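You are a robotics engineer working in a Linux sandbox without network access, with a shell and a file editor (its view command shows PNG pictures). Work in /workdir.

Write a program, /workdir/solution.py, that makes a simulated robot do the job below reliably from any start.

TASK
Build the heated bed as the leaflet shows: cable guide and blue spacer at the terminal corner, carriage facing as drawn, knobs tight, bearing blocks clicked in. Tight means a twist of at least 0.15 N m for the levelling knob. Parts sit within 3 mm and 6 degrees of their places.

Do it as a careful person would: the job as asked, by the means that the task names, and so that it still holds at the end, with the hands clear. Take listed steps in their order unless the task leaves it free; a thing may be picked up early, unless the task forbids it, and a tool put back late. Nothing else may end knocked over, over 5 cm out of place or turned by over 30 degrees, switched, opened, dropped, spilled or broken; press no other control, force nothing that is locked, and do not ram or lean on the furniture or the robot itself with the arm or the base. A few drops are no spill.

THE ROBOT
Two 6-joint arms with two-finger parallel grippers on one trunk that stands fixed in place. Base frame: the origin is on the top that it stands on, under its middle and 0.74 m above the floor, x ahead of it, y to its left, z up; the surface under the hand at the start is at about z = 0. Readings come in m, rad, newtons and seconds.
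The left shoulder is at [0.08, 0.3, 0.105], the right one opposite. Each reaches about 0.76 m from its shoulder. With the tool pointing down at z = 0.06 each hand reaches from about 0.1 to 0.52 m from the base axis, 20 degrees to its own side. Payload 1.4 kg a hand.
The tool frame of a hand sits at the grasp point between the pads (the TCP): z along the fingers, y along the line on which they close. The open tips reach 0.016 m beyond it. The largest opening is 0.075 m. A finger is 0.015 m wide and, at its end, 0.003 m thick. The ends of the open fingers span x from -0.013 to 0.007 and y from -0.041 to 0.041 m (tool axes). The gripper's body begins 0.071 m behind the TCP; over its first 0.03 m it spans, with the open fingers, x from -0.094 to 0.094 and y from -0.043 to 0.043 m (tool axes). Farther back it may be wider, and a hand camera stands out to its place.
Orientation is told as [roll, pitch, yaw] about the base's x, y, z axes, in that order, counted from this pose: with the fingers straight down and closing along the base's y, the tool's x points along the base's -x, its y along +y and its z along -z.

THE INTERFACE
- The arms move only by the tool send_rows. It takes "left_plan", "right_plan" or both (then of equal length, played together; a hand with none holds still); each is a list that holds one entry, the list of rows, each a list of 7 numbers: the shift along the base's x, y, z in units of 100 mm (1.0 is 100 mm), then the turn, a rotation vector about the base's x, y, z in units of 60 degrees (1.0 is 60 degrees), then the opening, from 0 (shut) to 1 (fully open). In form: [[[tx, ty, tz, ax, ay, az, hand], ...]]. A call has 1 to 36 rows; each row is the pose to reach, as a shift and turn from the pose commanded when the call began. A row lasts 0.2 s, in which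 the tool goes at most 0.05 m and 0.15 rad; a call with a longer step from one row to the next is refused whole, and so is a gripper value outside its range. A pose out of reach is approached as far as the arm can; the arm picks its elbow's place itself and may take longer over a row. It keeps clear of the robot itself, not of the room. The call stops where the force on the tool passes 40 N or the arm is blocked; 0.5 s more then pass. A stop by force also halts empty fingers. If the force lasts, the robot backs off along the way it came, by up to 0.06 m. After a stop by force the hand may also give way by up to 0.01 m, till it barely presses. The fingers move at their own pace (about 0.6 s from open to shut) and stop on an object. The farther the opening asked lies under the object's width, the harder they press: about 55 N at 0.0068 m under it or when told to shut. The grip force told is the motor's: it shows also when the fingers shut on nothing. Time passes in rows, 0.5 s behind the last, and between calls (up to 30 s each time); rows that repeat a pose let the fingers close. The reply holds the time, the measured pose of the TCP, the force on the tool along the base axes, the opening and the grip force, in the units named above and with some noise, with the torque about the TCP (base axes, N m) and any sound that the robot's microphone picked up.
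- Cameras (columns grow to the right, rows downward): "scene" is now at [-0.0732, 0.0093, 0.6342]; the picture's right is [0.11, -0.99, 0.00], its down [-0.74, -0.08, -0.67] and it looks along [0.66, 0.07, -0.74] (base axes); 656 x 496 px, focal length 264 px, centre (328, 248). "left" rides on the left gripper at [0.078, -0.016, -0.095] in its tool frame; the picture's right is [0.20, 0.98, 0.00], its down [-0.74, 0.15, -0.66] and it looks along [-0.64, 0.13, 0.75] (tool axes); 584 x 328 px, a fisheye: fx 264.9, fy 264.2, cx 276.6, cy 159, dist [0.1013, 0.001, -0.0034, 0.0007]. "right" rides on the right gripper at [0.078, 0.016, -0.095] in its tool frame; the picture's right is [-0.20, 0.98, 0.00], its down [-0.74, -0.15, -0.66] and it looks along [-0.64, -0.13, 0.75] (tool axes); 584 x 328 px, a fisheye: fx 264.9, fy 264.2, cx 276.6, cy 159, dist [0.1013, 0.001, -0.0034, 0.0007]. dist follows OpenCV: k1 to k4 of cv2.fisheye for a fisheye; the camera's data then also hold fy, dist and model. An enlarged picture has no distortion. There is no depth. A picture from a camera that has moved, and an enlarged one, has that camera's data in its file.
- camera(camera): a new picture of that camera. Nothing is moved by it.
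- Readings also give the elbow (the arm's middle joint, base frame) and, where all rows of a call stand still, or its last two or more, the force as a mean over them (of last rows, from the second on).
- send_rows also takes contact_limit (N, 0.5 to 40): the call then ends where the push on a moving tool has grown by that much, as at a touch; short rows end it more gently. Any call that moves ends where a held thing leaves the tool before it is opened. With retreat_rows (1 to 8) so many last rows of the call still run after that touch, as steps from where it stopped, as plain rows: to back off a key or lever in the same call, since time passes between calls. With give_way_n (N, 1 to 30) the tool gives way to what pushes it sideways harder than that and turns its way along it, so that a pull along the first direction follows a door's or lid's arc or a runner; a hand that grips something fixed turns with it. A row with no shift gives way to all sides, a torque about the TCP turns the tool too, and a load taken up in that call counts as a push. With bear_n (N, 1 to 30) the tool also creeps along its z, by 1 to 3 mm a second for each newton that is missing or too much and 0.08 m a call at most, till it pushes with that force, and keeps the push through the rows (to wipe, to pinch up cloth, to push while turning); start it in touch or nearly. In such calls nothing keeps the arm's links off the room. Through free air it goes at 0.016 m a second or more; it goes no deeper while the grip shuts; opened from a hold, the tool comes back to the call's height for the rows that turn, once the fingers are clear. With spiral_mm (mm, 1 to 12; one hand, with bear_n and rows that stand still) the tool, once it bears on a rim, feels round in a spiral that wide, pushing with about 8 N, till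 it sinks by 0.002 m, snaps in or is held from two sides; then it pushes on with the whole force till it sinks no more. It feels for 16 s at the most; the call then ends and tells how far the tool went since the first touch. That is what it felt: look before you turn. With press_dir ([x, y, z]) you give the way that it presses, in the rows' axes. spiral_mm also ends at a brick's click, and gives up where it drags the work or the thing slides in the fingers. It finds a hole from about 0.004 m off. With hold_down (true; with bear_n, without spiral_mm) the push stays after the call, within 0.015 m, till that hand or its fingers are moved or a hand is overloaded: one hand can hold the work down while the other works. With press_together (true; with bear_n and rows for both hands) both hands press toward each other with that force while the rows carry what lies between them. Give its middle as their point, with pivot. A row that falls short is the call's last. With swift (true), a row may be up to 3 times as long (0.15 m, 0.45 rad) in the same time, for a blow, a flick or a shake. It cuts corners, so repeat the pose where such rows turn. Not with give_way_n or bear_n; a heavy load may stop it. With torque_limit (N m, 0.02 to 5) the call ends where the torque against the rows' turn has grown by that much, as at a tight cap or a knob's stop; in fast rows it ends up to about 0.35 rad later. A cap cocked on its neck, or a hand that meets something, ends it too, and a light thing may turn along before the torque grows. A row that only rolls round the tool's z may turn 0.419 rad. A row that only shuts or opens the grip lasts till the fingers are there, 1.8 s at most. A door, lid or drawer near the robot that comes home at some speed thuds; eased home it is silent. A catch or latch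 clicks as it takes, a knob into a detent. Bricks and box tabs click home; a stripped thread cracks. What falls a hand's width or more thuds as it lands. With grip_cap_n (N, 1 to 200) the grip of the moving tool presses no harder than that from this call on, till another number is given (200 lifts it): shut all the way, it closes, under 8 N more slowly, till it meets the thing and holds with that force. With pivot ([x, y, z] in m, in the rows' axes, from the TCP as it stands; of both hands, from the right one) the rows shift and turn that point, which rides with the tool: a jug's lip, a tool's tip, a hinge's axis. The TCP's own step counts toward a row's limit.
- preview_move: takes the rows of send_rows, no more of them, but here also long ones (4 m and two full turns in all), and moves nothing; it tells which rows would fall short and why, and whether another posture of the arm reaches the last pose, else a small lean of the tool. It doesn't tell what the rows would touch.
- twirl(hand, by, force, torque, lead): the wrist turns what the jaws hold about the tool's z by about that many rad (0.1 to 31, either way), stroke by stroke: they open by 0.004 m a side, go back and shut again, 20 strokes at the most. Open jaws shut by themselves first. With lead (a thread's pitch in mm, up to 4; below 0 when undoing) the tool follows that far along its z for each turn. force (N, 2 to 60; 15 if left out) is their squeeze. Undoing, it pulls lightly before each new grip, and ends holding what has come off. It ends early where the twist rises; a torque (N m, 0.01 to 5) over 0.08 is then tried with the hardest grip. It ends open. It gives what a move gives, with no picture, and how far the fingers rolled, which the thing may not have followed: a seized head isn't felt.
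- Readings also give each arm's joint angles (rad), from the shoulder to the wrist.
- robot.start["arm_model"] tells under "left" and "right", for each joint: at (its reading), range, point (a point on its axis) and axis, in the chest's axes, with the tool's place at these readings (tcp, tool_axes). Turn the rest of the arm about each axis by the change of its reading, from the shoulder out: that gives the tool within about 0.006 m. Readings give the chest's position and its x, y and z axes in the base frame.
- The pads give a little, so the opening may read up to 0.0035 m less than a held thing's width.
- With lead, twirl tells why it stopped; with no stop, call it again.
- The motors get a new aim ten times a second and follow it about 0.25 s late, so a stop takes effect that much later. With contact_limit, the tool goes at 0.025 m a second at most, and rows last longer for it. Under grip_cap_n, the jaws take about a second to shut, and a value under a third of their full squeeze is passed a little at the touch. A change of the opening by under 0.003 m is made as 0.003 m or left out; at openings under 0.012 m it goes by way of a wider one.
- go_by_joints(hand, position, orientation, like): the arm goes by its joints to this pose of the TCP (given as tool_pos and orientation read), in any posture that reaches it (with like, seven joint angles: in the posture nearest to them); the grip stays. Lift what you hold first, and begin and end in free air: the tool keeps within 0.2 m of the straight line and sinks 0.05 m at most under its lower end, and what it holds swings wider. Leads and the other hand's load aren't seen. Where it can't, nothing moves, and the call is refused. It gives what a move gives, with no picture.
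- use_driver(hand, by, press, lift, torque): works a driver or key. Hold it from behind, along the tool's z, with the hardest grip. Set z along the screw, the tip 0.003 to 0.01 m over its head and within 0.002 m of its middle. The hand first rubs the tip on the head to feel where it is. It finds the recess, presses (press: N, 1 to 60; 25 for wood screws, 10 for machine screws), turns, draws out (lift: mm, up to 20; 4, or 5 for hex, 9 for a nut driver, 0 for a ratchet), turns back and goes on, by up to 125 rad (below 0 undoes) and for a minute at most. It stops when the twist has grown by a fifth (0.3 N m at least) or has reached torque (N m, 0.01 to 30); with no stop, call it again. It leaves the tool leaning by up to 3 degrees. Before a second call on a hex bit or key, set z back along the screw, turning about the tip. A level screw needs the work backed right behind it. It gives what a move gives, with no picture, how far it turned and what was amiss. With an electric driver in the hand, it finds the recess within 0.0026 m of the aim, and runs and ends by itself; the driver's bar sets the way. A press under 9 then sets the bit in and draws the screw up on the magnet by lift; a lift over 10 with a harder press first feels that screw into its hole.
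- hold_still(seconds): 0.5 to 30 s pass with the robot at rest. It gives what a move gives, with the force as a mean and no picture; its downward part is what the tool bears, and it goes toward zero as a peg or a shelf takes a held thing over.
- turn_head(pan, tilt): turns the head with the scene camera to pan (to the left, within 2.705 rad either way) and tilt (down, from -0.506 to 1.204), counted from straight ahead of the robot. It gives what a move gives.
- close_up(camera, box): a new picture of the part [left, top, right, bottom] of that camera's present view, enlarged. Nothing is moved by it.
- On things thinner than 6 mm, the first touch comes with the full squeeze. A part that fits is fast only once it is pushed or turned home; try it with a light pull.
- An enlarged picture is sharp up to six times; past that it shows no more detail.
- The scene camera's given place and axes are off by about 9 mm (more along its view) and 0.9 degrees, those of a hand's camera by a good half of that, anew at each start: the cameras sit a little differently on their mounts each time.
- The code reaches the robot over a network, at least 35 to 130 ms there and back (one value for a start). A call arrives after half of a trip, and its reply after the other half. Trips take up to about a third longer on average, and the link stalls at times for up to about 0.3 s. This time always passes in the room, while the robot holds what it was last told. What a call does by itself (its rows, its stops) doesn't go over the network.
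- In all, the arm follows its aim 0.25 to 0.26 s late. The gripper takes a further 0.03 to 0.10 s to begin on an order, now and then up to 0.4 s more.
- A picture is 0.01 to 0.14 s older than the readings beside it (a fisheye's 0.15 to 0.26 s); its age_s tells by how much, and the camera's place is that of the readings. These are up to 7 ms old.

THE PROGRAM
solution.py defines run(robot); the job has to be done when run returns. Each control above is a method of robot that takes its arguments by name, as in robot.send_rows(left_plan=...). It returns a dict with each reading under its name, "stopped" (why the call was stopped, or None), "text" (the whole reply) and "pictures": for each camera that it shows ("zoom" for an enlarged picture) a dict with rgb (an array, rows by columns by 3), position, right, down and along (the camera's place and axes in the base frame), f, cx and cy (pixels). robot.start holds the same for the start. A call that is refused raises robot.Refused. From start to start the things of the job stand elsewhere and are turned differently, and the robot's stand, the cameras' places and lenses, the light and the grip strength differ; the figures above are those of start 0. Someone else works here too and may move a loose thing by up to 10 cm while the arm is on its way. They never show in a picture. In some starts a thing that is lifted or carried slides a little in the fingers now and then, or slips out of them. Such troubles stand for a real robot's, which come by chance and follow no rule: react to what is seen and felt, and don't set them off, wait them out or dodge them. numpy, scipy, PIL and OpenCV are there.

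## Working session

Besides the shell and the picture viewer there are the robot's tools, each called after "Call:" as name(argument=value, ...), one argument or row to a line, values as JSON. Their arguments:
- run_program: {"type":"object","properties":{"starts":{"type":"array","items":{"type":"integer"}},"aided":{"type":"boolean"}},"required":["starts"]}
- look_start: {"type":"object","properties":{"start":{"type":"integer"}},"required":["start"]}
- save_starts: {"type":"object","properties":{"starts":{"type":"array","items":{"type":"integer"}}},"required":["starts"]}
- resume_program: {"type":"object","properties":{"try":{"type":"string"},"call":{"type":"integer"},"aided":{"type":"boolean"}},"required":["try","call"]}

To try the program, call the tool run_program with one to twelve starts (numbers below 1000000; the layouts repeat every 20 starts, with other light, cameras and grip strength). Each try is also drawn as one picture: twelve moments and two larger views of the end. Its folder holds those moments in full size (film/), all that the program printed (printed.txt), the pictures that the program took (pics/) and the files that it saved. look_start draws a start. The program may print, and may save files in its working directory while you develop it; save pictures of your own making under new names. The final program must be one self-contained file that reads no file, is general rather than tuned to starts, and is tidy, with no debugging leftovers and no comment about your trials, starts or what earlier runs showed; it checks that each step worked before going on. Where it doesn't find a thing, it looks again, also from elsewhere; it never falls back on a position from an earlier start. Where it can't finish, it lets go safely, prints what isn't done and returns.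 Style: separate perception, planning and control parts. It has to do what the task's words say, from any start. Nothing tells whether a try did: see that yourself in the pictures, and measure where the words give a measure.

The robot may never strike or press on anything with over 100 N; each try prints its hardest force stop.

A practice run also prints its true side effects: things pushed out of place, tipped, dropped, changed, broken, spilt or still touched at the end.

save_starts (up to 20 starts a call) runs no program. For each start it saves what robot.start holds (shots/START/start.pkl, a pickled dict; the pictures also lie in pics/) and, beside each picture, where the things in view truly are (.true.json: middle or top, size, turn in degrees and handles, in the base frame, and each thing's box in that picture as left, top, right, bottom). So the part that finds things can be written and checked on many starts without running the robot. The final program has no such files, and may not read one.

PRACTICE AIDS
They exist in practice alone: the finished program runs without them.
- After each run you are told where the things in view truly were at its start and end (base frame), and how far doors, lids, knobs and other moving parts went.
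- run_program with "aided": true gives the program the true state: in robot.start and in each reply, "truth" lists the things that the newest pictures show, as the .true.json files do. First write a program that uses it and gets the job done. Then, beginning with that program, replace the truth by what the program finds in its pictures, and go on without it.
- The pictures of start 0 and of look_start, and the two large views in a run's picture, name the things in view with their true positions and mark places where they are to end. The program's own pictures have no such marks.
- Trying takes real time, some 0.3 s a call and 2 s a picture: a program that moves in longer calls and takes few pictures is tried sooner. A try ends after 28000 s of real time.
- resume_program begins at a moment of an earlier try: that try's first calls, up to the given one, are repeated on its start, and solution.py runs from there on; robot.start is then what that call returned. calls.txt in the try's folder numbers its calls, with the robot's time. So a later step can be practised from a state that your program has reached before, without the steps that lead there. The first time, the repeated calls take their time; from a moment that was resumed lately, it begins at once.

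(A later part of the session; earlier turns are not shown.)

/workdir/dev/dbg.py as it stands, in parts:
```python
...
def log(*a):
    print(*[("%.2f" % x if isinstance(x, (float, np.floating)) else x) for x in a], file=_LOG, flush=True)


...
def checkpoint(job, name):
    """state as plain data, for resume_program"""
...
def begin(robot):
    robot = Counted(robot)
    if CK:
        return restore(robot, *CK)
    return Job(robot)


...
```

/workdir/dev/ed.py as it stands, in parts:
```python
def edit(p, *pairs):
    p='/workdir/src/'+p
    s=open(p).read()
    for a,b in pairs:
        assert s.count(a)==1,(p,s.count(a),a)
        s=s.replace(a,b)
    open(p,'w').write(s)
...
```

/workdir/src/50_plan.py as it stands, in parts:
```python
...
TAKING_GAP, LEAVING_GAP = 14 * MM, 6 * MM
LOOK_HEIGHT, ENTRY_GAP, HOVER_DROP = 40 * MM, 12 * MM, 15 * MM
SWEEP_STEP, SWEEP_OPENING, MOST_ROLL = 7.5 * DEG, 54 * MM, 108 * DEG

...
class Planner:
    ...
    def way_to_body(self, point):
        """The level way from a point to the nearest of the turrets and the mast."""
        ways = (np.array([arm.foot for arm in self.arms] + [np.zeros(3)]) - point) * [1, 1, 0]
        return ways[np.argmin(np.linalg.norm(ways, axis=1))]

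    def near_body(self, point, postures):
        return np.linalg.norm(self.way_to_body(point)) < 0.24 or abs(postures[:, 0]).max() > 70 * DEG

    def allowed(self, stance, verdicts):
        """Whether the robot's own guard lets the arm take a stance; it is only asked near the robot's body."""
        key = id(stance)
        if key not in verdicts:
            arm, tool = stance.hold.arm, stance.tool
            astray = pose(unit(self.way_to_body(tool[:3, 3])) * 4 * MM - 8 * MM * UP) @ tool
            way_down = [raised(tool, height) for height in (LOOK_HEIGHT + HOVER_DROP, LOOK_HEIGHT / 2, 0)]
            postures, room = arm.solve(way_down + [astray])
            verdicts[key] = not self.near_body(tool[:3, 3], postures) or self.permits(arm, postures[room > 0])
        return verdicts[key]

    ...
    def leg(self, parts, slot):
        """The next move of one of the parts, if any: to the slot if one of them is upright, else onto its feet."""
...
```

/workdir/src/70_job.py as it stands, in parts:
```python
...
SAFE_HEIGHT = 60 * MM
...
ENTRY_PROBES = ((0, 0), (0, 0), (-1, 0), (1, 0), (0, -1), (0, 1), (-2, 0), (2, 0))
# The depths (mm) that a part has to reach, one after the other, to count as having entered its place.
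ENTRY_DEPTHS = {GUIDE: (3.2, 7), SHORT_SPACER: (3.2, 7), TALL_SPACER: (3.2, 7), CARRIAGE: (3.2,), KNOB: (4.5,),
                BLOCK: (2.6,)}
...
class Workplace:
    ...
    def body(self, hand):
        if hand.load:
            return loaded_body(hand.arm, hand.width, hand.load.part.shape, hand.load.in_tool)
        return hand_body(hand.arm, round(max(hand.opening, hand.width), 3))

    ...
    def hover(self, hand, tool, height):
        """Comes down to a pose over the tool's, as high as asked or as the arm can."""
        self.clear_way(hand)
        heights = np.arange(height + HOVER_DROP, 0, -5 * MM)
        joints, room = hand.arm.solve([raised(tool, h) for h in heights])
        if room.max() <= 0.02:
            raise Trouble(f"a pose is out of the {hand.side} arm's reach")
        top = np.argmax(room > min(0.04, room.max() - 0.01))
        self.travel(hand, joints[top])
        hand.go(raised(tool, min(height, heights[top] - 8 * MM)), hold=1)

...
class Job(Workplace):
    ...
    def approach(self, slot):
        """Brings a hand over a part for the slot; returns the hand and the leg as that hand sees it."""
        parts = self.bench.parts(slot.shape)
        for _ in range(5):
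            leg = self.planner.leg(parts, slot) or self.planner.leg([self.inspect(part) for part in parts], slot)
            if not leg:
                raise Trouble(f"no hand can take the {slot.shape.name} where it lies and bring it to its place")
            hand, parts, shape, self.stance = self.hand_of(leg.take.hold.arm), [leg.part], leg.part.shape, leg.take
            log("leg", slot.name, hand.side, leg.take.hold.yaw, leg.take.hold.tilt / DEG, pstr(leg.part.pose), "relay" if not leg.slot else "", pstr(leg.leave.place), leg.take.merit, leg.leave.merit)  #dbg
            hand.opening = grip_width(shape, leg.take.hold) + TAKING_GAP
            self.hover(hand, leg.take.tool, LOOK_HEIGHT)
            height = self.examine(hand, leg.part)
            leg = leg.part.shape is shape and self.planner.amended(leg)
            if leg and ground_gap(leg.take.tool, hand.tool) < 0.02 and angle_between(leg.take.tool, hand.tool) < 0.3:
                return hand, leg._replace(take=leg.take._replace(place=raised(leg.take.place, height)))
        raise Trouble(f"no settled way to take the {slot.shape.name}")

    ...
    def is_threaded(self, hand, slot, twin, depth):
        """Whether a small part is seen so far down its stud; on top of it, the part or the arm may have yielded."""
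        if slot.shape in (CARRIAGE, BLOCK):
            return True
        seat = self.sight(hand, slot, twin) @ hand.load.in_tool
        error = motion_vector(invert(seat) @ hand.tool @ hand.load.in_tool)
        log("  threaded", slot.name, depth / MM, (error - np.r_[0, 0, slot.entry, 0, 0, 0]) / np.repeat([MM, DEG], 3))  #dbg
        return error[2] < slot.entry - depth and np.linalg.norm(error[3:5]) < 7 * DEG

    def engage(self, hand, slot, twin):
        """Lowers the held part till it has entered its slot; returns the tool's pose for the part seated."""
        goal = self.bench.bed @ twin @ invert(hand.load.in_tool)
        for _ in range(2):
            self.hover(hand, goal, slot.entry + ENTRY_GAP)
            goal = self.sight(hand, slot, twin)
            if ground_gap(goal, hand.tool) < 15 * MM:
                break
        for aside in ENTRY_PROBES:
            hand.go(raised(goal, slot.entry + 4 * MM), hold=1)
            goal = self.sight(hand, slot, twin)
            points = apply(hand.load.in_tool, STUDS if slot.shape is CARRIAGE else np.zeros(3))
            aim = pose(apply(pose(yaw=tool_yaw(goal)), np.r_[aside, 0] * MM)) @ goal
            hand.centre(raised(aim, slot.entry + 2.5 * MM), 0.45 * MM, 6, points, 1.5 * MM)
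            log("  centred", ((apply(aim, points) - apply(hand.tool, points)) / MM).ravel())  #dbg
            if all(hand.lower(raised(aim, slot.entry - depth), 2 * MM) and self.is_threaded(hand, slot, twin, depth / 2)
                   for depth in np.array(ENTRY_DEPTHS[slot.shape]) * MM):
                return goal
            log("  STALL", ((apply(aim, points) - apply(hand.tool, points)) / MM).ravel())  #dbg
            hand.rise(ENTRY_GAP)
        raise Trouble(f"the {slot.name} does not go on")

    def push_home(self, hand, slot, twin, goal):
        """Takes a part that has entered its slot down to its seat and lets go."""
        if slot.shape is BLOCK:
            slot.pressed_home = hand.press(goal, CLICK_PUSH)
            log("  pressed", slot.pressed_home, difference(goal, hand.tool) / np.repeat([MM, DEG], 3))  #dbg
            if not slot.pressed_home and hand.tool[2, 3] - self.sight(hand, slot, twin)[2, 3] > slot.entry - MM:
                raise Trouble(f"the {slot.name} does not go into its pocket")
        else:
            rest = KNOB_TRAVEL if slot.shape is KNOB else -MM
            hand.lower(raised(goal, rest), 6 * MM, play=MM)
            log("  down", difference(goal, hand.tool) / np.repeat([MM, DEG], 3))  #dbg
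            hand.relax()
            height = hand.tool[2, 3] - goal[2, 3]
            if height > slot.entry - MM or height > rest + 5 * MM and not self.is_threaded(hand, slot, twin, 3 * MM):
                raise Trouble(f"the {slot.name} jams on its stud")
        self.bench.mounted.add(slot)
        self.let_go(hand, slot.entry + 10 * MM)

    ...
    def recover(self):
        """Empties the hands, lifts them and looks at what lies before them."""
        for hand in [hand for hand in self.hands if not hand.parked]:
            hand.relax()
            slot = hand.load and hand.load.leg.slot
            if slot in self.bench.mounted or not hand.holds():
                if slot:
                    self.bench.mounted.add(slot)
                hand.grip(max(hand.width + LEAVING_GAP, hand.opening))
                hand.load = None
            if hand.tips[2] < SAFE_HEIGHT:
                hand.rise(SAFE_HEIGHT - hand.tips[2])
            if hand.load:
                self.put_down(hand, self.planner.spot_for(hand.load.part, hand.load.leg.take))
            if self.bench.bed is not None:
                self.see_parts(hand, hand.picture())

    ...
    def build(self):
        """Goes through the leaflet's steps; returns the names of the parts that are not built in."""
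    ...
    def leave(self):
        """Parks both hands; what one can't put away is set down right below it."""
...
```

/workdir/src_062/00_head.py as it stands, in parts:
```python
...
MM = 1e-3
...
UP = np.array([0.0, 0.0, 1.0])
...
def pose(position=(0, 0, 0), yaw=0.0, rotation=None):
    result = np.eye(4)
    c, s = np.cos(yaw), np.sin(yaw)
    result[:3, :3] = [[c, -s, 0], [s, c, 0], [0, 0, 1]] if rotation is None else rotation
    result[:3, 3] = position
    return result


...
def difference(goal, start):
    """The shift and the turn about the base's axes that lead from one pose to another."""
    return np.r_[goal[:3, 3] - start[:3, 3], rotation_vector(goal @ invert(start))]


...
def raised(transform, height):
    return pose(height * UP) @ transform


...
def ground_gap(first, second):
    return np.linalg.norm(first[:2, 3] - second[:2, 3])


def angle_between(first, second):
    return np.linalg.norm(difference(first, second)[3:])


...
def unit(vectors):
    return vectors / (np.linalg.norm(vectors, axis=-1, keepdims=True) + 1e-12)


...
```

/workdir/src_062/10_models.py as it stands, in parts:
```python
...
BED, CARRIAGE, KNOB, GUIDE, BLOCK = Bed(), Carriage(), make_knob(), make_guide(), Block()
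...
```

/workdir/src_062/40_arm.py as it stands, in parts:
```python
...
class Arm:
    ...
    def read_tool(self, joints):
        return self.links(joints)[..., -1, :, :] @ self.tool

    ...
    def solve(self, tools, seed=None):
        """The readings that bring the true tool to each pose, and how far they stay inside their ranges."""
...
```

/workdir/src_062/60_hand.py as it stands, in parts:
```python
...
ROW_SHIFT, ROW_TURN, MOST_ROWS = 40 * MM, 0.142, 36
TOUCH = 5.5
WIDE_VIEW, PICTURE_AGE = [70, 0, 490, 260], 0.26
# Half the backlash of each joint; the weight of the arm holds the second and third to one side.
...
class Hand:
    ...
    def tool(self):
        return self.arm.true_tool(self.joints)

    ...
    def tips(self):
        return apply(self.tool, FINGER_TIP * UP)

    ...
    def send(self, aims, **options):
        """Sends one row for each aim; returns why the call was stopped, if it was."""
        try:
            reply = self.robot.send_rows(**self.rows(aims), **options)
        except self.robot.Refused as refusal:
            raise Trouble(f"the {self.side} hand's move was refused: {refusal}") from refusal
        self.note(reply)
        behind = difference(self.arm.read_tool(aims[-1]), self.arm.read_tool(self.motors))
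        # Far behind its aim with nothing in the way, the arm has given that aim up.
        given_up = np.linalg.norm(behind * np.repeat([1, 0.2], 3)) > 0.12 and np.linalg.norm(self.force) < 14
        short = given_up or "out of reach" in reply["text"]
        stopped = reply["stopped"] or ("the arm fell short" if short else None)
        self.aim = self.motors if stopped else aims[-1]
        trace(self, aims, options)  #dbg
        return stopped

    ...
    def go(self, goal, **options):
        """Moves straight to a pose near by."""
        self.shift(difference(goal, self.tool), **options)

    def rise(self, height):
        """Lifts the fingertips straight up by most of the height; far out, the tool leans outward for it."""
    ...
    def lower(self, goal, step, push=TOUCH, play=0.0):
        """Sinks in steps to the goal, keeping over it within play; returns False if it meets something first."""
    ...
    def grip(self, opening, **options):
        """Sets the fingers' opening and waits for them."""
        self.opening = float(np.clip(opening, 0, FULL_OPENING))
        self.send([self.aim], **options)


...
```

```bash
cd /workdir/dev && cat > /tmp/e202.py <<'EOF'
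from ed import *
edit('50_plan.py',
("""    def near_body(self, point, postures):
""","""    def aloof(self, tool, distance):
        \"\"\"A pose right beside the robot's body moved away from it by a distance; any other pose as it is.\"\"\"
        way = self.way_to_body(tool[:3, 3])
        return pose(-unit(way) * distance) @ tool if np.linalg.norm(way) < BESIDE_BODY else tool

    def above(self, tool, height):
        \"\"\"The pose at a height on the way down to the tool's.\"\"\"
        return raised(self.aloof(tool, 0.3 * height), height)

    def near_body(self, point, postures):
"""),
("np.linalg.norm(self.way_to_body(point)) < 0.24 or","np.linalg.norm(self.way_to_body(point)) < NEAR_BODY or"),
("SWEEP_STEP, SWEEP_OPENING, MOST_ROLL =","BESIDE_BODY, NEAR_BODY = 0.11, 0.24\nSWEEP_STEP, SWEEP_OPENING, MOST_ROLL ="),
("""            way_down = [raised(tool, height) for height in (LOOK_HEIGHT + HOVER_DROP, LOOK_HEIGHT / 2, 0)]
            postures, room = arm.solve(way_down + [astray])
""","""            top = self.above(tool, LOOK_HEIGHT + HOVER_DROP)
            postures, room = arm.solve([top, raised(tool, LOOK_HEIGHT / 2), tool, astray])
"""))
edit('60_hand.py',
("""        behind = difference(self.arm.read_tool(aims[-1]), self.arm.read_tool(self.motors))
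        # Far behind its aim with nothing in the way, the arm has given that aim up.
        given_up = np.linalg.norm(behind * np.repeat([1, 0.2], 3)) > 0.12 and np.linalg.norm(self.force) < 14
        short = given_up or "out of reach" in reply["text"]
        stopped = reply["stopped"] or ("the arm fell short" if short else None)
        self.aim = self.motors if stopped else aims[-1]
""","""        miss = difference(self.arm.read_tool(aims[-1]), self.arm.read_tool(self.motors))
        behind = np.linalg.norm(miss * np.repeat([1, 0.2], 3))
        # Far behind its aim with nothing in the way, the arm has given that aim up.
        held_back = "out of reach" in reply["text"] or behind > 0.12 and np.linalg.norm(self.force) < 14
        stopped = reply["stopped"] or ("the arm fell short" if held_back and behind > SHORTFALL else None)
        self.aim = self.motors if stopped or held_back else aims[-1]
"""),
("TOUCH = 5.5\n","TOUCH, SHORTFALL = 5.5, 20 * MM\n"))
edit('70_job.py',
("""        joints, room = hand.arm.solve([raised(tool, h) for h in heights])
""","""        joints, room = hand.arm.solve([self.planner.above(tool, h) for h in heights])
"""),
("hand.go(raised(tool, min(height, heights[top] - 8 * MM)), hold=1)","hand.go(self.planner.above(tool, min(height, heights[top] - 8 * MM)), hold=1)"),
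("""        if slot.shape in (CARRIAGE, BLOCK):
            return True
        seat = self.sight""","""        seat = self.sight"""),
("""    def engage(self, hand, slot, twin):
""","""    def enter(self, hand, slot, twin, aim, depth):
        \"\"\"Lowers the held part toward a depth in its slot; returns whether it has gone in.\"\"\"
        reached = hand.lower(raised(aim, slot.entry - depth), 2 * MM)
        if slot.shape in (CARRIAGE, BLOCK):
            return reached
        return hand.tool[2, 3] - aim[2, 3] < slot.entry - depth / 2 and self.is_threaded(hand, slot, twin, depth / 2)

    def engage(self, hand, slot, twin):
"""),
("""            if all(hand.lower(raised(aim, slot.entry - depth), 2 * MM) and self.is_threaded(hand, slot, twin, depth / 2)
                   for depth in np.array(ENTRY_DEPTHS[slot.shape]) * MM):
""","""            if all(self.enter(hand, slot, twin, aim, depth * MM) for depth in ENTRY_DEPTHS[slot.shape]):
"""),
("""            if height > slot.entry - MM or height > rest + 5 * MM and not self.is_threaded(hand, slot, twin, 3 * MM):
""","""            doubtful = height > rest + 5 * MM and slot.shape is not CARRIAGE
            if height > slot.entry - MM or doubtful and not self.is_threaded(hand, slot, twin, 3 * MM):
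"""),
("""                hand.grip(max(hand.width + LEAVING_GAP, hand.opening))
                hand.load = None
            if hand.tips[2] < SAFE_HEIGHT:
                hand.rise(SAFE_HEIGHT - hand.tips[2])
""","""                hand.grip(hand.opening or hand.width + LEAVING_GAP)
                hand.load = None
            if hand.tips[2] < SAFE_HEIGHT:
                hand.rise(SAFE_HEIGHT - hand.tips[2])
            hand.go(self.planner.aloof(hand.tool, 25 * MM))
"""),
("# The depths (mm) that a part has to reach, one after the other, to count as having entered its place.","# The depths (mm) to which a part is lowered into its place, with a check at each."))
EOF
PYTHONPATH=$PYTHONPATH:. python3 /tmp/e202.py; cd ..; grep -n "def hover" -A12 src/70_job.py; cat dev/dbg.py | sed -n 1,90p
```

```text
123:    def hover(self, hand, tool, height):
124-        """Comes down to a pose over the tool's, as high as asked or as the arm can."""
125-        self.clear_way(hand)
126-        heights = np.arange(height + HOVER_DROP, 0, -5 * MM)
127-        joints, room = hand.arm.solve([self.planner.above(tool, h) for h in heights])
128-        if room.max() <= 0.02:
129-            raise Trouble(f"a pose is out of the {hand.side} arm's reach")
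130-        top = np.argmax(room > min(0.04, room.max() - 0.01))
131-        self.travel(hand, joints[top])
132-        hand.go(self.planner.above(tool, min(height, heights[top] - 8 * MM)), hold=1)
133-
134-    # Seeing
135-


import pickle, time, traceback
from PIL import Image
np.set_printoptions(precision=2, suppress=True, linewidth=200)
_LOG = open("log.txt", "a")
_T0 = time.time()
_N = [0, 0]
LAST = [None]


def log(*a):
    print(*[("%.2f" % x if isinstance(x, (float, np.floating)) else x) for x in a], file=_LOG, flush=True)


def pstr(T):
    return "[%.1f %.1f %.1f | %.1f %.1f]" % (*(T[:3, 3] / MM), yaw_of(T) / DEG, lean_of(T) / DEG)


def trace(hand, aims, options):
    r = hand.reply
    T = hand.tool
    log("   .%d t%.1f %s n%d lag%s at%s y%.1f F%s w%.1f/%.0f" % (_N[1], r["time"], hand.side[0], len(aims), ((hand.aim - hand.motors) / DEG).round(1), (T[:3, 3] / MM).round(1), tool_yaw(T) / DEG, hand.force, hand.width / MM, r[hand.side + "_finger_force"]), "Tz%.2f" % r[hand.side + "_ft_torque"][2],
        options or "", (r["stopped"] or "")[:90], [l for l in r["text"].splitlines() if not re.match(r"time|left_|right_|chest|head|stops so|stopped|\w+ joints allow", l)] or "")


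def shot(name, pic, *fits):
    im = pic.rgb.clip(0, 255).astype("u1").copy()
    for T, outline, blockers in fits:
        for r in match_edges(pic, T, outline, list(blockers), 3):
            u = pic.pixels(apply(T, r[:3]))
            cv2.circle(im, tuple(int(v) for v in u.round()), 1, (0, 255, 0) if r[7] > 0 and abs((u - r[3:5]) @ r[5:7]) < 1.2 else (255, 0, 255), -1)
    _N[0] += 1
    Image.fromarray(im).save("d%03d_%s.jpg" % (_N[0], name.replace(" ", "_")), quality=90)
    return "d%03d" % _N[0]


class Counted:
    def __init__(s, robot):
        s._r = robot
        s.start = robot.start
        s.Refused = robot.Refused

    def __getattr__(s, k):
        f = getattr(s._r, k)

        def g(**kw):
            r = f(**kw)
            _N[1] += 1
            LAST[0] = r
            return r
        return g


for _k, _s in enumerate(TIPPED_SHAPES): _s.name = "t%d %s" % (_k, _s.upright.name)
_SHAPES = {s.name: s for s in (BED, CARRIAGE) + SMALL_SHAPES + TIPPED_SHAPES}
_SAVED = []
_DONE = []


def _pack(x, job):
    if isinstance(x, Shape):
        return ("@shape", x.name)
    if isinstance(x, Arm):
        return ("@arm", [h.arm for h in job.hands].index(x))
    if isinstance(x, Part):
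        return ("@part", x.shape.name, x.pose)
    if isinstance(x, Slot):
        return ("@slot", x.name)
    if isinstance(x, tuple) and hasattr(x, "_fields"):
        return ("@nt", type(x).__name__, [_pack(v, job) for v in x])
    return x


def _unpack(x, job):
    if isinstance(x, tuple) and x and isinstance(x[0], str):
        if x[0] == "@shape":
            return _SHAPES[x[1]]
        if x[0] == "@arm":
            return job.hands[x[1]].arm
        if x[0] == "@part":
            return Part(_SHAPES[x[1]], x[2])
        if x[0] == "@slot":
            return slot_named(job, x[1])
        if x[0] == "@nt":
            return globals()[x[1]](*[_unpack(v, job) for v in x[2]])
    return x


def slot_named(job, name):
```

```bash
cd /workdir/dev && cat > /tmp/e203.py <<'EOF'
from ed import *
edit('50_plan.py',
("""    def aloof(self, tool, distance):
        \"\"\"A pose right beside the robot's body moved away from it by a distance; any other pose as it is.\"\"\"
        way = self.way_to_body(tool[:3, 3])
        return pose(-unit(way) * distance) @ tool if np.linalg.norm(way) < BESIDE_BODY else tool

    def above(self, tool, height):
        \"\"\"The pose at a height on the way down to the tool's.\"\"\"
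        return raised(self.aloof(tool, 0.3 * height), height)
""","""    def way_out(self, tool):
        \"\"\"The direction away from the robot's body for a pose right beside it, else nought.\"\"\"
        way = self.way_to_body(tool[:3, 3])
        return -unit(way) * (np.linalg.norm(way) < BESIDE_BODY)

    def above(self, tool, height):
        \"\"\"The pose at a height on the way down to the tool's, which keeps off the robot's body.\"\"\"
        return pose(height * (UP + 0.3 * self.way_out(tool))) @ tool
"""))
edit('70_job.py',
("""            hand.go(self.planner.aloof(hand.tool, 25 * MM))
""","""            if self.planner.way_out(hand.tool).any():
                hand.go(pose(25 * MM * self.planner.way_out(hand.tool)) @ hand.tool)
"""),
("""            if leg and ground_gap(leg.take.tool, hand.tool) < 0.02 and angle_between(leg.take.tool, hand.tool) < 0.3:
""","""            over = self.planner.above(leg.take.tool, LOOK_HEIGHT) if leg else None
            if leg and ground_gap(over, hand.tool) < 0.02 and angle_between(over, hand.tool) < 0.3:
"""))
EOF
PYTHONPATH=$PYTHONPATH:. python3 /tmp/e203.py; cd ..; cat > dev/x17.py <<'EOF'


def run(robot):
    job = begin(robot)
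    job.bench.steps = job.bench.steps[:2]
    try:
        undone = job.build()
        job.leave()
        print("undone", undone)
        checkpoint(job, "end")
    except Exception:
        log(traceback.format_exc())
        print("failed")
EOF
python3 dev/build.py dev/x17.py; grep -n "def begin" -A22 dev/dbg.py; grep -n "truth" dev/dbg.py src/*.py | cut -c1-160
```

```text
2589 lines
128:def begin(robot):
129-    robot = Counted(robot)
130-    if CK:
131-        return restore(robot, *CK)
132-    return Job(robot)
133-
134-
135-def truth_knob():
136-    return [(x["name"][:3], x["centre"], x["yaw"], x["tilt"]) for x in (LAST[0].get("truth") or []) if ("knob" in x["name"] or "heated" in x["name"]) and x["centre"][2] > 0.01]
137-
138-
139-_FITS = open("fits.pkl", "ab")
140-
141-
142-def keepfit(tag, hand, shape, guess, pictures, blockers, leeway, reaches):
143-    pickle.dump(dict(tag=tag, shape=shape.name, guess=guess, camera=hand.camera, tool=hand.tool, gains=hand.gains, leeway=leeway, reaches=reaches,
144-                     blockers=[b.corners.astype("f4") for b in blockers], pics=[(p.f, *(p.middle + 0.5), *p.read_pose[:3, 3]) for p in pictures]), _FITS)
145-    _FITS.flush()
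146-
147-
148-def verdict(job):
149-    """errors of the finished bed from the truth, in aided runs"""
150-    job.head.turn(0, 1.0)
dev/dbg.py:135:def truth_knob():
dev/dbg.py:136:    return [(x["name"][:3], x["centre"], x["yaw"], x["tilt"]) for x in (LAST[0].get("truth") or []) if ("knob" in x["name"] or "heated" in x["nam
dev/dbg.py:149:    """errors of the finished bed from the truth, in aided runs"""
dev/dbg.py:151:    T = job.robot.camera(camera="scene").get("truth") or []
dev/dbg.py:152:    pickle.dump(T, open("truth_end.pkl", "wb"))
src/70_job.py:601:            log("stroke", count, place / MM, difference(tools[0], hand.tool) / np.repeat([MM, DEG], 3), truth_knob())  #dbg
```

Call:
run_program(
  starts=[414,234,434,454,474,494,514,534,239,439,459,479],
  aided=true,
)

```text
start 414: the program ran to its end; ended at 348 s after 336 calls; force stops 0; side effects: none; picture: runs/064_start414/film.png
truly, at the start (base frame, m): heated bed middle [0.333, 0.039, 0.017], turned -16.0 degrees; cable guide middle [0.312, -0.164, 0.009], turned 113.0 degrees; short spacer middle [0.131, -0.265, 0.007], turned -172.0 degrees; tall spacer middle [0.113, -0.088, 0.009], turned -93.0 degrees; tall spacer middle [0.415, -0.15, 0.009], turned -59.0 degrees; tall spacer middle [0.219, -0.284, 0.009], turned 22.0 degrees; bed carriage middle [0.269, 0.34, 0.014], turned 23.0 degrees; levelling knob middle [0.31, -0.349, 0.007], turned -16.0 degrees; levelling knob middle [0.513, -0.049, 0.007], turned -3.0 degrees; levelling knob middle [0.375, -0.262, 0.007], turned -95.0 degrees; levelling knob middle [0.462, -0.422, 0.007], turned 98.0 degrees; bearing block middle [0.617, -0.171, 0.013], turned -42.0 degrees; bearing block middle [0.574, -0.275,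 0.013], turned 155.0 degrees; bearing block middle [0.525, -0.352, 0.013], turned -30.0 degrees; leaflet middle [0.648, 0.094, 0.133], turned -90.0 degrees
truly, at the end (base frame, m): heated bed middle [0.333, 0.039, 0.017], turned -16.0 degrees; cable guide middle [0.278, 0.152, 0.013], turned -17.0 degrees; short spacer middle [0.275, 0.144, 0.015], turned 145.0 degrees; tall spacer middle [0.113, -0.088, 0.009], turned -93.0 degrees; tall spacer middle [0.415, -0.15, 0.009], turned -59.0 degrees; tall spacer middle [0.219, -0.284, 0.009], turned 22.0 degrees; bed carriage middle [0.269, 0.34, 0.014], turned 23.0 degrees; levelling knob middle [0.31, -0.349, 0.007], turned -16.0 degrees; levelling knob middle [0.513, -0.049, 0.007], turned -3.0 degrees; levelling knob middle [0.375, -0.262, 0.007], turned -95.0 degrees; levelling knob middle [0.462, -0.422, 0.007], turned 98.0 degrees; bearing block middle [0.617, -0.171, 0.013], turned -42.0 degrees; bearing block middle [0.574, -0.275, 0.013], turned 155.0 degrees; bearing block middle [0.525, -0.352, 0.013], turned -30.0 degrees
undone []

start 234: the program ran to its end; ended at 245 s after 206 calls; force stops 0; side effects: none; picture: runs/064_start234/film.png
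truly, at the start (base frame, m): heated bed middle [0.333, 0.039, 0.017], turned -16.0 degrees; cable guide middle [0.312, -0.164, 0.009], turned 113.0 degrees; short spacer middle [0.131, -0.265, 0.007], turned -172.0 degrees; tall spacer middle [0.113, -0.088, 0.009], turned -93.0 degrees; tall spacer middle [0.415, -0.15, 0.009], turned -59.0 degrees; tall spacer middle [0.219, -0.284, 0.009], turned 22.0 degrees; bed carriage middle [0.269, 0.34, 0.014], turned 23.0 degrees; levelling knob middle [0.31, -0.349, 0.007], turned -16.0 degrees; levelling knob middle [0.513, -0.049, 0.007], turned -3.0 degrees; levelling knob middle [0.375, -0.262, 0.007], turned -95.0 degrees; levelling knob middle [0.462, -0.422, 0.007], turned 98.0 degrees; bearing block middle [0.617, -0.171, 0.013], turned -42.0 degrees; bearing block middle [0.574, -0.275, 0.013], turned 155.0 degrees; bearing block middle [0.525, -0.352, 0.013], turned -30.0 degrees; leaflet middle [0.648, 0.094, 0.133], turned -90.0 degrees
truly, at the end (base frame, m): heated bed middle [0.333, 0.039, 0.017], turned -16.0 degrees; cable guide middle [0.277, 0.152, 0.013], turned -17.0 degrees; short spacer middle [0.275, 0.145, 0.015], turned 157.0 degrees; tall spacer middle [0.113, -0.088, 0.009], turned -93.0 degrees; tall spacer middle [0.415, -0.15, 0.009], turned -59.0 degrees; tall spacer middle [0.219, -0.284, 0.009], turned 22.0 degrees; bed carriage middle [0.269, 0.34, 0.014], turned 23.0 degrees; levelling knob middle [0.31, -0.349, 0.007], turned -16.0 degrees; levelling knob middle [0.513, -0.049, 0.007], turned -3.0 degrees; levelling knob middle [0.375, -0.262, 0.007], turned -95.0 degrees; levelling knob middle [0.462, -0.422, 0.007], turned 98.0 degrees; bearing block middle [0.617, -0.171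, 0.013], turned -42.0 degrees; bearing block middle [0.574, -0.275, 0.013], turned 155.0 degrees; bearing block middle [0.525, -0.352, 0.013], turned -30.0 degrees; spool roller middle [0.285, -0.904, 0.02], turned 0.0 degrees
undone []

start 434: the program ran to its end; ended at 324 s after 294 calls; force stops 0; side effects: none; picture: runs/064_start434/film.png
truly, at the start (base frame, m): heated bed middle [0.333, 0.039, 0.017], turned -16.0 degrees; cable guide middle [0.312, -0.164, 0.009], turned 113.0 degrees; short spacer middle [0.131, -0.265, 0.007], turned -172.0 degrees; tall spacer middle [0.113, -0.088, 0.009], turned -93.0 degrees; tall spacer middle [0.415, -0.15, 0.009], turned -59.0 degrees; tall spacer middle [0.219, -0.284, 0.009], turned 22.0 degrees; bed carriage middle [0.269, 0.34, 0.014], turned 23.0 degrees; levelling knob middle [0.31, -0.349, 0.007], turned -16.0 degrees; levelling knob middle [0.513, -0.049, 0.007], turned -3.0 degrees; levelling knob middle [0.375, -0.262, 0.007], turned -95.0 degrees; levelling knob middle [0.462, -0.422, 0.007], turned 98.0 degrees; bearing block middle [0.617, -0.171, 0.013], turned -42.0 degrees; bearing block middle [0.574, -0.275, 0.013], turned 155.0 degrees; bearing block middle [0.525, -0.352, 0.013], turned -30.0 degrees; leaflet middle [0.648, 0.094, 0.133], turned -90.0 degrees
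truly, at the end (base frame, m): heated bed middle [0.333, 0.039, 0.017], turned -16.0 degrees; cable guide middle [0.278, 0.153, 0.013], turned -17.0 degrees; short spacer middle [0.275, 0.143, 0.015], turned 147.0 degrees; tall spacer middle [0.113, -0.088, 0.009], turned -93.0 degrees; tall spacer middle [0.415, -0.15, 0.009], turned -59.0 degrees; tall spacer middle [0.219, -0.284, 0.009], turned 22.0 degrees; bed carriage middle [0.269, 0.34, 0.014], turned 23.0 degrees; levelling knob middle [0.31, -0.349, 0.007], turned -16.0 degrees; levelling knob middle [0.513, -0.049, 0.007], turned -3.0 degrees; levelling knob middle [0.375, -0.262, 0.007], turned -95.0 degrees; levelling knob middle [0.462, -0.422, 0.007], turned 98.0 degrees; bearing block middle [0.617, -0.171, 0.013], turned -42.0 degrees; bearing block middle [0.574, -0.275, 0.013], turned 155.0 degrees; bearing block middle [0.525, -0.352, 0.013], turned -30.0 degrees; spool roller middle [0.285, -0.904, 0.02], turned 0.0 degrees; roller rest middle [0.285, -0.91, 0.011], turned -90.0 degrees
undone []

start 454: the program ran to its end; ended at 240 s after 212 calls; force stops 0; side effects: none; picture: runs/064_start454/film.png
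truly, at the start (base frame, m): heated bed middle [0.333, 0.039, 0.017], turned -16.0 degrees; cable guide middle [0.312, -0.164, 0.009], turned 113.0 degrees; short spacer middle [0.131, -0.265, 0.007], turned -172.0 degrees; tall spacer middle [0.113, -0.088, 0.009], turned -93.0 degrees; tall spacer middle [0.415, -0.15, 0.009], turned -59.0 degrees; tall spacer middle [0.219, -0.284, 0.009], turned 22.0 degrees; bed carriage middle [0.269, 0.34, 0.014], turned 23.0 degrees; levelling knob middle [0.31, -0.349, 0.007], turned -16.0 degrees; levelling knob middle [0.513, -0.049, 0.007], turned -3.0 degrees; levelling knob middle [0.375, -0.262, 0.007], turned -95.0 degrees; levelling knob middle [0.462, -0.422, 0.007], turned 98.0 degrees; bearing block middle [0.617, -0.171, 0.013], turned -42.0 degrees; bearing block middle [0.574, -0.275, 0.013], turned 155.0 degrees; bearing block middle [0.525, -0.352, 0.013], turned -30.0 degrees; leaflet middle [0.648, 0.094, 0.133], turned -90.0 degrees
truly, at the end (base frame, m): heated bed middle [0.333, 0.039, 0.017], turned -16.0 degrees; cable guide middle [0.277, 0.152, 0.013], turned -16.0 degrees; short spacer middle [0.275, 0.144, 0.015], turned 145.0 degrees; tall spacer middle [0.113, -0.088, 0.009], turned -93.0 degrees; tall spacer middle [0.415, -0.15, 0.009], turned -59.0 degrees; tall spacer middle [0.219, -0.284, 0.009], turned 22.0 degrees; bed carriage middle [0.326, 0.341, 0.014], turned 25.0 degrees; levelling knob middle [0.31, -0.349, 0.007], turned -16.0 degrees; levelling knob middle [0.513, -0.049, 0.007], turned -3.0 degrees; levelling knob middle [0.375, -0.262, 0.007], turned -95.0 degrees; levelling knob middle [0.462, -0.422, 0.007], turned 98.0 degrees; bearing block middle [0.617, -0.171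, 0.013], turned -42.0 degrees; bearing block middle [0.574, -0.275, 0.013], turned 155.0 degrees; bearing block middle [0.525, -0.352, 0.013], turned -30.0 degrees; spool roller middle [0.285, -0.904, 0.02], turned 0.0 degrees
undone []

start 474: the program ran to its end; ended at 267 s after 228 calls; force stops 0; side effects: none; picture: runs/064_start474/film.png
truly, at the start (base frame, m): heated bed middle [0.333, 0.039, 0.017], turned -16.0 degrees; cable guide middle [0.312, -0.164, 0.009], turned 113.0 degrees; short spacer middle [0.131, -0.265, 0.007], turned -172.0 degrees; tall spacer middle [0.113, -0.088, 0.009], turned -93.0 degrees; tall spacer middle [0.415, -0.15, 0.009], turned -59.0 degrees; tall spacer middle [0.219, -0.284, 0.009], turned 22.0 degrees; bed carriage middle [0.269, 0.34, 0.014], turned 23.0 degrees; levelling knob middle [0.31, -0.349, 0.007], turned -16.0 degrees; levelling knob middle [0.513, -0.049, 0.007], turned -3.0 degrees; levelling knob middle [0.375, -0.262, 0.007], turned -95.0 degrees; levelling knob middle [0.462, -0.422, 0.007], turned 98.0 degrees; bearing block middle [0.617, -0.171, 0.013], turned -42.0 degrees; bearing block middle [0.574, -0.275, 0.013], turned 155.0 degrees; bearing block middle [0.525, -0.352, 0.013], turned -30.0 degrees; leaflet middle [0.648, 0.094, 0.133], turned -90.0 degrees
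truly, at the end (base frame, m): heated bed middle [0.333, 0.039, 0.017], turned -16.0 degrees; cable guide middle [0.277, 0.153, 0.013], turned -17.0 degrees; short spacer middle [0.276, 0.144, 0.015], turned 150.0 degrees; tall spacer middle [0.113, -0.088, 0.009], turned -93.0 degrees; tall spacer middle [0.415, -0.15, 0.009], turned -59.0 degrees; tall spacer middle [0.219, -0.284, 0.009], turned 22.0 degrees; bed carriage middle [0.269, 0.34, 0.014], turned 23.0 degrees; levelling knob middle [0.31, -0.349, 0.007], turned -16.0 degrees; levelling knob middle [0.513, -0.049, 0.007], turned -3.0 degrees; levelling knob middle [0.375, -0.262, 0.007], turned -95.0 degrees; levelling knob middle [0.462, -0.422, 0.007], turned 98.0 degrees; bearing block middle [0.617, -0.171, 0.013], turned -42.0 degrees; bearing block middle [0.574, -0.275, 0.013], turned 155.0 degrees; bearing block middle [0.525, -0.352, 0.013], turned -30.0 degrees
undone []

start 494: the program ran to its end; ended at 257 s after 233 calls; force stops 0; side effects: none; picture: runs/064_start494/film.png
truly, at the start (base frame, m): heated bed middle [0.333, 0.039, 0.017], turned -16.0 degrees; cable guide middle [0.312, -0.164, 0.009], turned 113.0 degrees; short spacer middle [0.131, -0.265, 0.007], turned -172.0 degrees; tall spacer middle [0.113, -0.088, 0.009], turned -93.0 degrees; tall spacer middle [0.415, -0.15, 0.009], turned -59.0 degrees; tall spacer middle [0.219, -0.284, 0.009], turned 22.0 degrees; bed carriage middle [0.269, 0.34, 0.014], turned 23.0 degrees; levelling knob middle [0.31, -0.349, 0.007], turned -16.0 degrees; levelling knob middle [0.513, -0.049, 0.007], turned -3.0 degrees; levelling knob middle [0.375, -0.262, 0.007], turned -95.0 degrees; levelling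 knob middle [0.462, -0.422, 0.007], turned 98.0 degrees; bearing block middle [0.617, -0.171, 0.013], turned -42.0 degrees; bearing block middle [0.574, -0.275, 0.013], turned 155.0 degrees; bearing block middle [0.525, -0.352, 0.013], turned -30.0 degrees; leaflet middle [0.648, 0.094, 0.133], turned -90.0 degrees
truly, at the end (base frame, m): heated bed middle [0.333, 0.039, 0.017], turned -16.0 degrees; cable guide middle [0.278, 0.152, 0.013], turned -17.0 degrees; short spacer middle [0.275, 0.144, 0.015], turned 152.0 degrees; tall spacer middle [0.113, -0.088, 0.009], turned -93.0 degrees; tall spacer middle [0.415, -0.15, 0.009], turned -59.0 degrees; tall spacer middle [0.219, -0.284, 0.009], turned 22.0 degrees; bed carriage middle [0.269, 0.34, 0.014], turned 23.0 degrees; levelling knob middle [0.31, -0.349, 0.007], turned -16.0 degrees; levelling knob middle [0.513, -0.049, 0.007], turned -3.0 degrees; levelling knob middle [0.375, -0.262, 0.007], turned -95.0 degrees; levelling knob middle [0.462, -0.422, 0.007], turned 98.0 degrees; bearing block middle [0.617, -0.171, 0.013], turned -42.0 degrees; bearing block middle [0.574, -0.275, 0.013], turned 155.0 degrees; bearing block middle [0.525, -0.352, 0.013], turned -30.0 degrees; spool roller middle [0.285, -0.904, 0.02], turned 0.0 degrees
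undone []

start 514: the program ran to its end; ended at 335 s after 303 calls; force stops 0; side effects: none; picture: runs/064_start514/film.png
truly, at the start (base frame, m): heated bed middle [0.333, 0.039, 0.017], turned -16.0 degrees; cable guide middle [0.312, -0.164, 0.009], turned 113.0 degrees; short spacer middle [0.131, -0.265, 0.007], turned -172.0 degrees; tall spacer middle [0.113, -0.088, 0.009], turned -93.0 degrees; tall spacer middle [0.415, -0.15, 0.009], turned -59.0 degrees; tall spacer middle [0.219, -0.284, 0.009], turned 22.0 degrees; bed carriage middle [0.269, 0.34, 0.014], turned 23.0 degrees; levelling knob middle [0.31, -0.349, 0.007], turned -16.0 degrees; levelling knob middle [0.513, -0.049, 0.007], turned -3.0 degrees; levelling knob middle [0.375, -0.262, 0.007], turned -95.0 degrees; levelling knob middle [0.462, -0.422, 0.007], turned 98.0 degrees; bearing block middle [0.617, -0.171, 0.013], turned -42.0 degrees; bearing block middle [0.574, -0.275, 0.013], turned 155.0 degrees; bearing block middle [0.525, -0.352, 0.013], turned -30.0 degrees; leaflet middle [0.648, 0.094, 0.133], turned -90.0 degrees
truly, at the end (base frame, m): heated bed middle [0.333, 0.039, 0.017], turned -16.0 degrees; cable guide middle [0.278, 0.152, 0.013], turned -17.0 degrees; short spacer middle [0.275, 0.144, 0.015], turned 157.0 degrees; tall spacer middle [0.113, -0.088, 0.009], turned -93.0 degrees; tall spacer middle [0.415, -0.15, 0.009], turned -59.0 degrees; tall spacer middle [0.219, -0.284, 0.009], turned 22.0 degrees; bed carriage middle [0.269, 0.34, 0.014], turned 23.0 degrees; levelling knob middle [0.31, -0.349, 0.007], turned -16.0 degrees; levelling knob middle [0.513, -0.049, 0.007], turned -3.0 degrees; levelling knob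 middle [0.375, -0.262, 0.007], turned -95.0 degrees; levelling knob middle [0.462, -0.422, 0.007], turned 98.0 degrees; bearing block middle [0.617, -0.171, 0.013], turned -42.0 degrees; bearing block middle [0.574, -0.275, 0.013], turned 155.0 degrees; bearing block middle [0.525, -0.352, 0.013], turned -30.0 degrees; spool roller middle [0.285, -0.904, 0.02], turned 0.0 degrees
undone []

start 534: the program ran to its end; ended at 251 s after 240 calls; force stops 0; side effects: none; picture: runs/064_start534/film.png
truly, at the start (base frame, m): heated bed middle [0.333, 0.039, 0.017], turned -16.0 degrees; cable guide middle [0.312, -0.164, 0.009], turned 113.0 degrees; short spacer middle [0.131, -0.265, 0.007], turned -172.0 degrees; tall spacer middle [0.113, -0.088, 0.009], turned -93.0 degrees; tall spacer middle [0.415, -0.15, 0.009], turned -59.0 degrees; tall spacer middle [0.219, -0.284, 0.009], turned 22.0 degrees; bed carriage middle [0.269, 0.34, 0.014], turned 23.0 degrees; levelling knob middle [0.31, -0.349, 0.007], turned -16.0 degrees; levelling knob middle [0.513, -0.049, 0.007], turned -3.0 degrees; levelling knob middle [0.375, -0.262, 0.007], turned -95.0 degrees; levelling knob middle [0.462, -0.422, 0.007], turned 98.0 degrees; bearing block middle [0.617, -0.171, 0.013], turned -42.0 degrees; bearing block middle [0.574, -0.275, 0.013], turned 155.0 degrees; bearing block middle [0.525, -0.352, 0.013], turned -30.0 degrees; leaflet middle [0.648, 0.094, 0.133], turned -90.0 degrees
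truly, at the end (base frame, m): heated bed middle [0.333, 0.039, 0.017], turned -16.0 degrees; cable guide middle [0.278, 0.152, 0.013], turned -17.0 degrees; short spacer middle [0.275, 0.145, 0.015], turned 146.0 degrees; tall spacer middle [0.113, -0.088, 0.009], turned -93.0 degrees; tall spacer middle [0.415, -0.15, 0.009], turned -59.0 degrees; tall spacer middle [0.219, -0.284, 0.009], turned 22.0 degrees; bed carriage middle [0.269, 0.34, 0.014], turned 23.0 degrees; levelling knob middle [0.31, -0.349, 0.007], turned -16.0 degrees; levelling knob middle [0.513, -0.049, 0.007], turned -3.0 degrees; levelling knob middle [0.375, -0.262, 0.007], turned -95.0 degrees; levelling knob middle [0.462, -0.422, 0.007], turned 98.0 degrees; bearing block middle [0.617, -0.171, 0.013], turned -42.0 degrees; bearing block middle [0.574, -0.275, 0.013], turned 155.0 degrees; bearing block middle [0.525, -0.352, 0.013], turned -30.0 degrees; spool roller middle [0.285, -0.904, 0.02], turned 0.0 degrees
undone []

start 239: the program ran to its end; ended at 269 s after 259 calls; force stops 0; side effects: none; picture: runs/064_start239/film.png
truly, at the start (base frame, m): heated bed middle [0.289, 0.024, 0.017], turned -7.0 degrees; cable guide middle [0.072, -0.052, 0.009], turned -114.0 degrees; short spacer middle [0.193, -0.424, 0.007], turned -162.0 degrees; tall spacer middle [0.167, -0.21, 0.009], turned 164.0 degrees; tall spacer middle [0.355, -0.146, 0.009], turned -88.0 degrees; tall spacer middle [0.209, -0.131, 0.009], turned -129.0 degrees; bed carriage middle [0.349, 0.334, 0.014], turned 40.0 degrees; levelling knob middle [0.23, -0.303, 0.007], turned 176.0 degrees; levelling knob middle [0.379, -0.204, 0.007], turned -90.0 degrees; levelling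 knob middle [0.274, -0.157, 0.007], turned -90.0 degrees; levelling knob middle [0.473, -0.338, 0.007], turned -77.0 degrees; bearing block middle [0.468, -0.147, 0.013], turned -56.0 degrees; bearing block middle [0.447, -0.271, 0.013], turned -120.0 degrees; bearing block middle [0.53, -0.297, 0.013], turned -26.0 degrees; leaflet middle [0.608, -0.031, 0.133], turned -88.0 degrees
truly, at the end (base frame, m): heated bed middle [0.289, 0.024, 0.017], turned -7.0 degrees; cable guide middle [0.217, 0.127, 0.013], turned -7.0 degrees; short spacer middle [0.215, 0.119, 0.015], turned -1.0 degrees; tall spacer middle [0.167, -0.21, 0.009], turned 164.0 degrees; tall spacer middle [0.355, -0.146, 0.009], turned -88.0 degrees; tall spacer middle [0.209, -0.131, 0.009], turned -129.0 degrees; bed carriage middle [0.349, 0.334, 0.014], turned 40.0 degrees; levelling knob middle [0.23, -0.303, 0.007], turned 176.0 degrees; levelling knob middle [0.379, -0.204, 0.007], turned -90.0 degrees; levelling knob middle [0.274, -0.157, 0.007], turned -90.0 degrees; levelling knob middle [0.473, -0.338, 0.007], turned -77.0 degrees; bearing block middle [0.468, -0.147, 0.013], turned -56.0 degrees; bearing block middle [0.447, -0.271, 0.013], turned -120.0 degrees; bearing block middle [0.53, -0.297, 0.013], turned -26.0 degrees; filament guide middle [0.235, -0.902, 0.045], turned -90.0 degrees
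trouble: no clear way for the hand
undone []

start 439: the program ran to its end; ended at 211 s after 198 calls; force stops 0; side effects: none; picture: runs/064_start439/film.png
truly, at the start (base frame, m): heated bed middle [0.289, 0.024, 0.017], turned -7.0 degrees; cable guide middle [0.072, -0.052, 0.009], turned -114.0 degrees; short spacer middle [0.193, -0.424, 0.007], turned -162.0 degrees; tall spacer middle [0.167, -0.21, 0.009], turned 164.0 degrees; tall spacer middle [0.355, -0.146, 0.009], turned -88.0 degrees; tall spacer middle [0.209, -0.131, 0.009], turned -129.0 degrees; bed carriage middle [0.349, 0.334, 0.014], turned 40.0 degrees; levelling knob middle [0.23, -0.303, 0.007], turned 176.0 degrees; levelling knob middle [0.379, -0.204, 0.007], turned -90.0 degrees; levelling knob middle [0.274, -0.157, 0.007], turned -90.0 degrees; levelling knob middle [0.473, -0.338, 0.007], turned -77.0 degrees; bearing block middle [0.468, -0.147, 0.013], turned -56.0 degrees; bearing block middle [0.447, -0.271, 0.013], turned -120.0 degrees; bearing block middle [0.53, -0.297, 0.013], turned -26.0 degrees; leaflet middle [0.608, -0.031, 0.133], turned -88.0 degrees
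truly, at the end (base frame, m): heated bed middle [0.289, 0.024, 0.017], turned -7.0 degrees; cable guide middle [0.216, 0.127, 0.013], turned -6.0 degrees; short spacer middle [0.216, 0.118, 0.015], turned -3.0 degrees; tall spacer middle [0.167, -0.21, 0.009], turned 164.0 degrees; tall spacer middle [0.355, -0.146, 0.009], turned -88.0 degrees; tall spacer middle [0.209, -0.131, 0.009], turned -129.0 degrees; bed carriage middle [0.349, 0.334, 0.014], turned 40.0 degrees; levelling knob middle [0.23, -0.303, 0.007], turned 176.0 degrees; levelling knob middle [0.379, -0.204, 0.007], turned -90.0 degrees; levelling knob middle [0.274, -0.157, 0.007], turned -90.0 degrees; levelling knob middle [0.473, -0.338, 0.007], turned -77.0 degrees; bearing block middle [0.468, -0.147, 0.013], turned -56.0 degrees; bearing block middle [0.447, -0.271, 0.013], turned -120.0 degrees; bearing block middle [0.53, -0.297, 0.013], turned -26.0 degrees; filament guide middle [0.235, -0.902, 0.045], turned -90.0 degrees
trouble: no clear way for the hand
undone []

start 459: the program ran to its end; ended at 249 s after 219 calls; force stops 0; side effects: none; picture: runs/064_start459/film.png
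truly, at the start (base frame, m): heated bed middle [0.289, 0.024, 0.017], turned -7.0 degrees; cable guide middle [0.072, -0.052, 0.009], turned -114.0 degrees; short spacer middle [0.193, -0.424, 0.007], turned -162.0 degrees; tall spacer middle [0.167, -0.21, 0.009], turned 164.0 degrees; tall spacer middle [0.355, -0.146, 0.009], turned -88.0 degrees; tall spacer middle [0.209, -0.131, 0.009], turned -129.0 degrees; bed carriage middle [0.349, 0.334, 0.014], turned 40.0 degrees; levelling knob middle [0.23, -0.303, 0.007], turned 176.0 degrees; levelling knob middle [0.379, -0.204, 0.007], turned -90.0 degrees; levelling knob middle [0.274, -0.157, 0.007], turned -90.0 degrees; levelling knob middle [0.473, -0.338, 0.007], turned -77.0 degrees; bearing block middle [0.468, -0.147, 0.013], turned -56.0 degrees; bearing block middle [0.447, -0.271, 0.013], turned -120.0 degrees; bearing block middle [0.53, -0.297, 0.013], turned -26.0 degrees; leaflet middle [0.608, -0.031, 0.133], turned -88.0 degrees
truly, at the end (base frame, m): heated bed middle [0.289, 0.024, 0.017], turned -7.0 degrees; cable guide middle [0.216, 0.127, 0.013], turned -7.0 degrees; short spacer middle [0.216, 0.119, 0.015], turned -3.0 degrees; tall spacer middle [0.167, -0.21, 0.009], turned 164.0 degrees; tall spacer middle [0.355, -0.146, 0.009], turned -88.0 degrees; tall spacer middle [0.209, -0.131, 0.009], turned -129.0 degrees; bed carriage middle [0.349, 0.334, 0.014], turned 40.0 degrees; levelling knob middle [0.23, -0.303, 0.007], turned 176.0 degrees; levelling knob middle [0.379, -0.204, 0.007], turned -90.0 degrees; levelling knob middle [0.274, -0.157, 0.007], turned -90.0 degrees; levelling knob middle [0.473, -0.338, 0.007], turned -77.0 degrees; bearing block middle [0.468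, -0.147, 0.013], turned -56.0 degrees; bearing block middle [0.447, -0.271, 0.013], turned -120.0 degrees; bearing block middle [0.53, -0.297, 0.013], turned -26.0 degrees; filament guide middle [0.235, -0.902, 0.045], turned -90.0 degrees
undone []

start 479: the program ran to its end; ended at 229 s after 197 calls; force stops 0; side effects: none; picture: runs/064_start479/film.png
truly, at the start (base frame, m): heated bed middle [0.289, 0.024, 0.017], turned -7.0 degrees; cable guide middle [0.072, -0.052, 0.009], turned -114.0 degrees; short spacer middle [0.193, -0.424, 0.007], turned -162.0 degrees; tall spacer middle [0.167, -0.21, 0.009], turned 164.0 degrees; tall spacer middle [0.355, -0.146, 0.009], turned -88.0 degrees; tall spacer middle [0.209, -0.131, 0.009], turned -129.0 degrees; bed carriage middle [0.349, 0.334, 0.014], turned 40.0 degrees; levelling knob middle [0.23, -0.303, 0.007], turned 176.0 degrees; levelling knob middle [0.379, -0.204, 0.007], turned -90.0 degrees; levelling knob middle [0.274, -0.157, 0.007], turned -90.0 degrees; levelling knob middle [0.473, -0.338, 0.007], turned -77.0 degrees; bearing block middle [0.468, -0.147, 0.013], turned -56.0 degrees; bearing block middle [0.447, -0.271, 0.013], turned -120.0 degrees; bearing block middle [0.53, -0.297, 0.013], turned -26.0 degrees; leaflet middle [0.608, -0.031, 0.133], turned -88.0 degrees
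truly, at the end (base frame, m): heated bed middle [0.289, 0.024, 0.017], turned -7.0 degrees; cable guide middle [0.217, 0.127, 0.013], turned -7.0 degrees; short spacer middle [0.216, 0.118, 0.015], turned 9.0 degrees; tall spacer middle [0.167, -0.21, 0.009], turned 164.0 degrees; tall spacer middle [0.355, -0.146, 0.009], turned -88.0 degrees; tall spacer middle [0.209, -0.131, 0.009], turned -129.0 degrees; bed carriage middle [0.349, 0.334, 0.014], turned 40.0 degrees; levelling knob middle [0.23, -0.303, 0.007], turned 176.0 degrees; levelling knob middle [0.379, -0.204, 0.007], turned -90.0 degrees; levelling knob middle [0.274, -0.157, 0.007], turned -90.0 degrees; levelling knob middle [0.473, -0.338, 0.007], turned -77.0 degrees; bearing block middle [0.468, -0.147, 0.013], turned -56.0 degrees; bearing block middle [0.447, -0.271, 0.013], turned -120.0 degrees; bearing block middle [0.53, -0.297, 0.013], turned -26.0 degrees; filament guide middle [0.235, -0.902, 0.045], turned -90.0 degrees
trouble: no clear way for the hand
undone []
```

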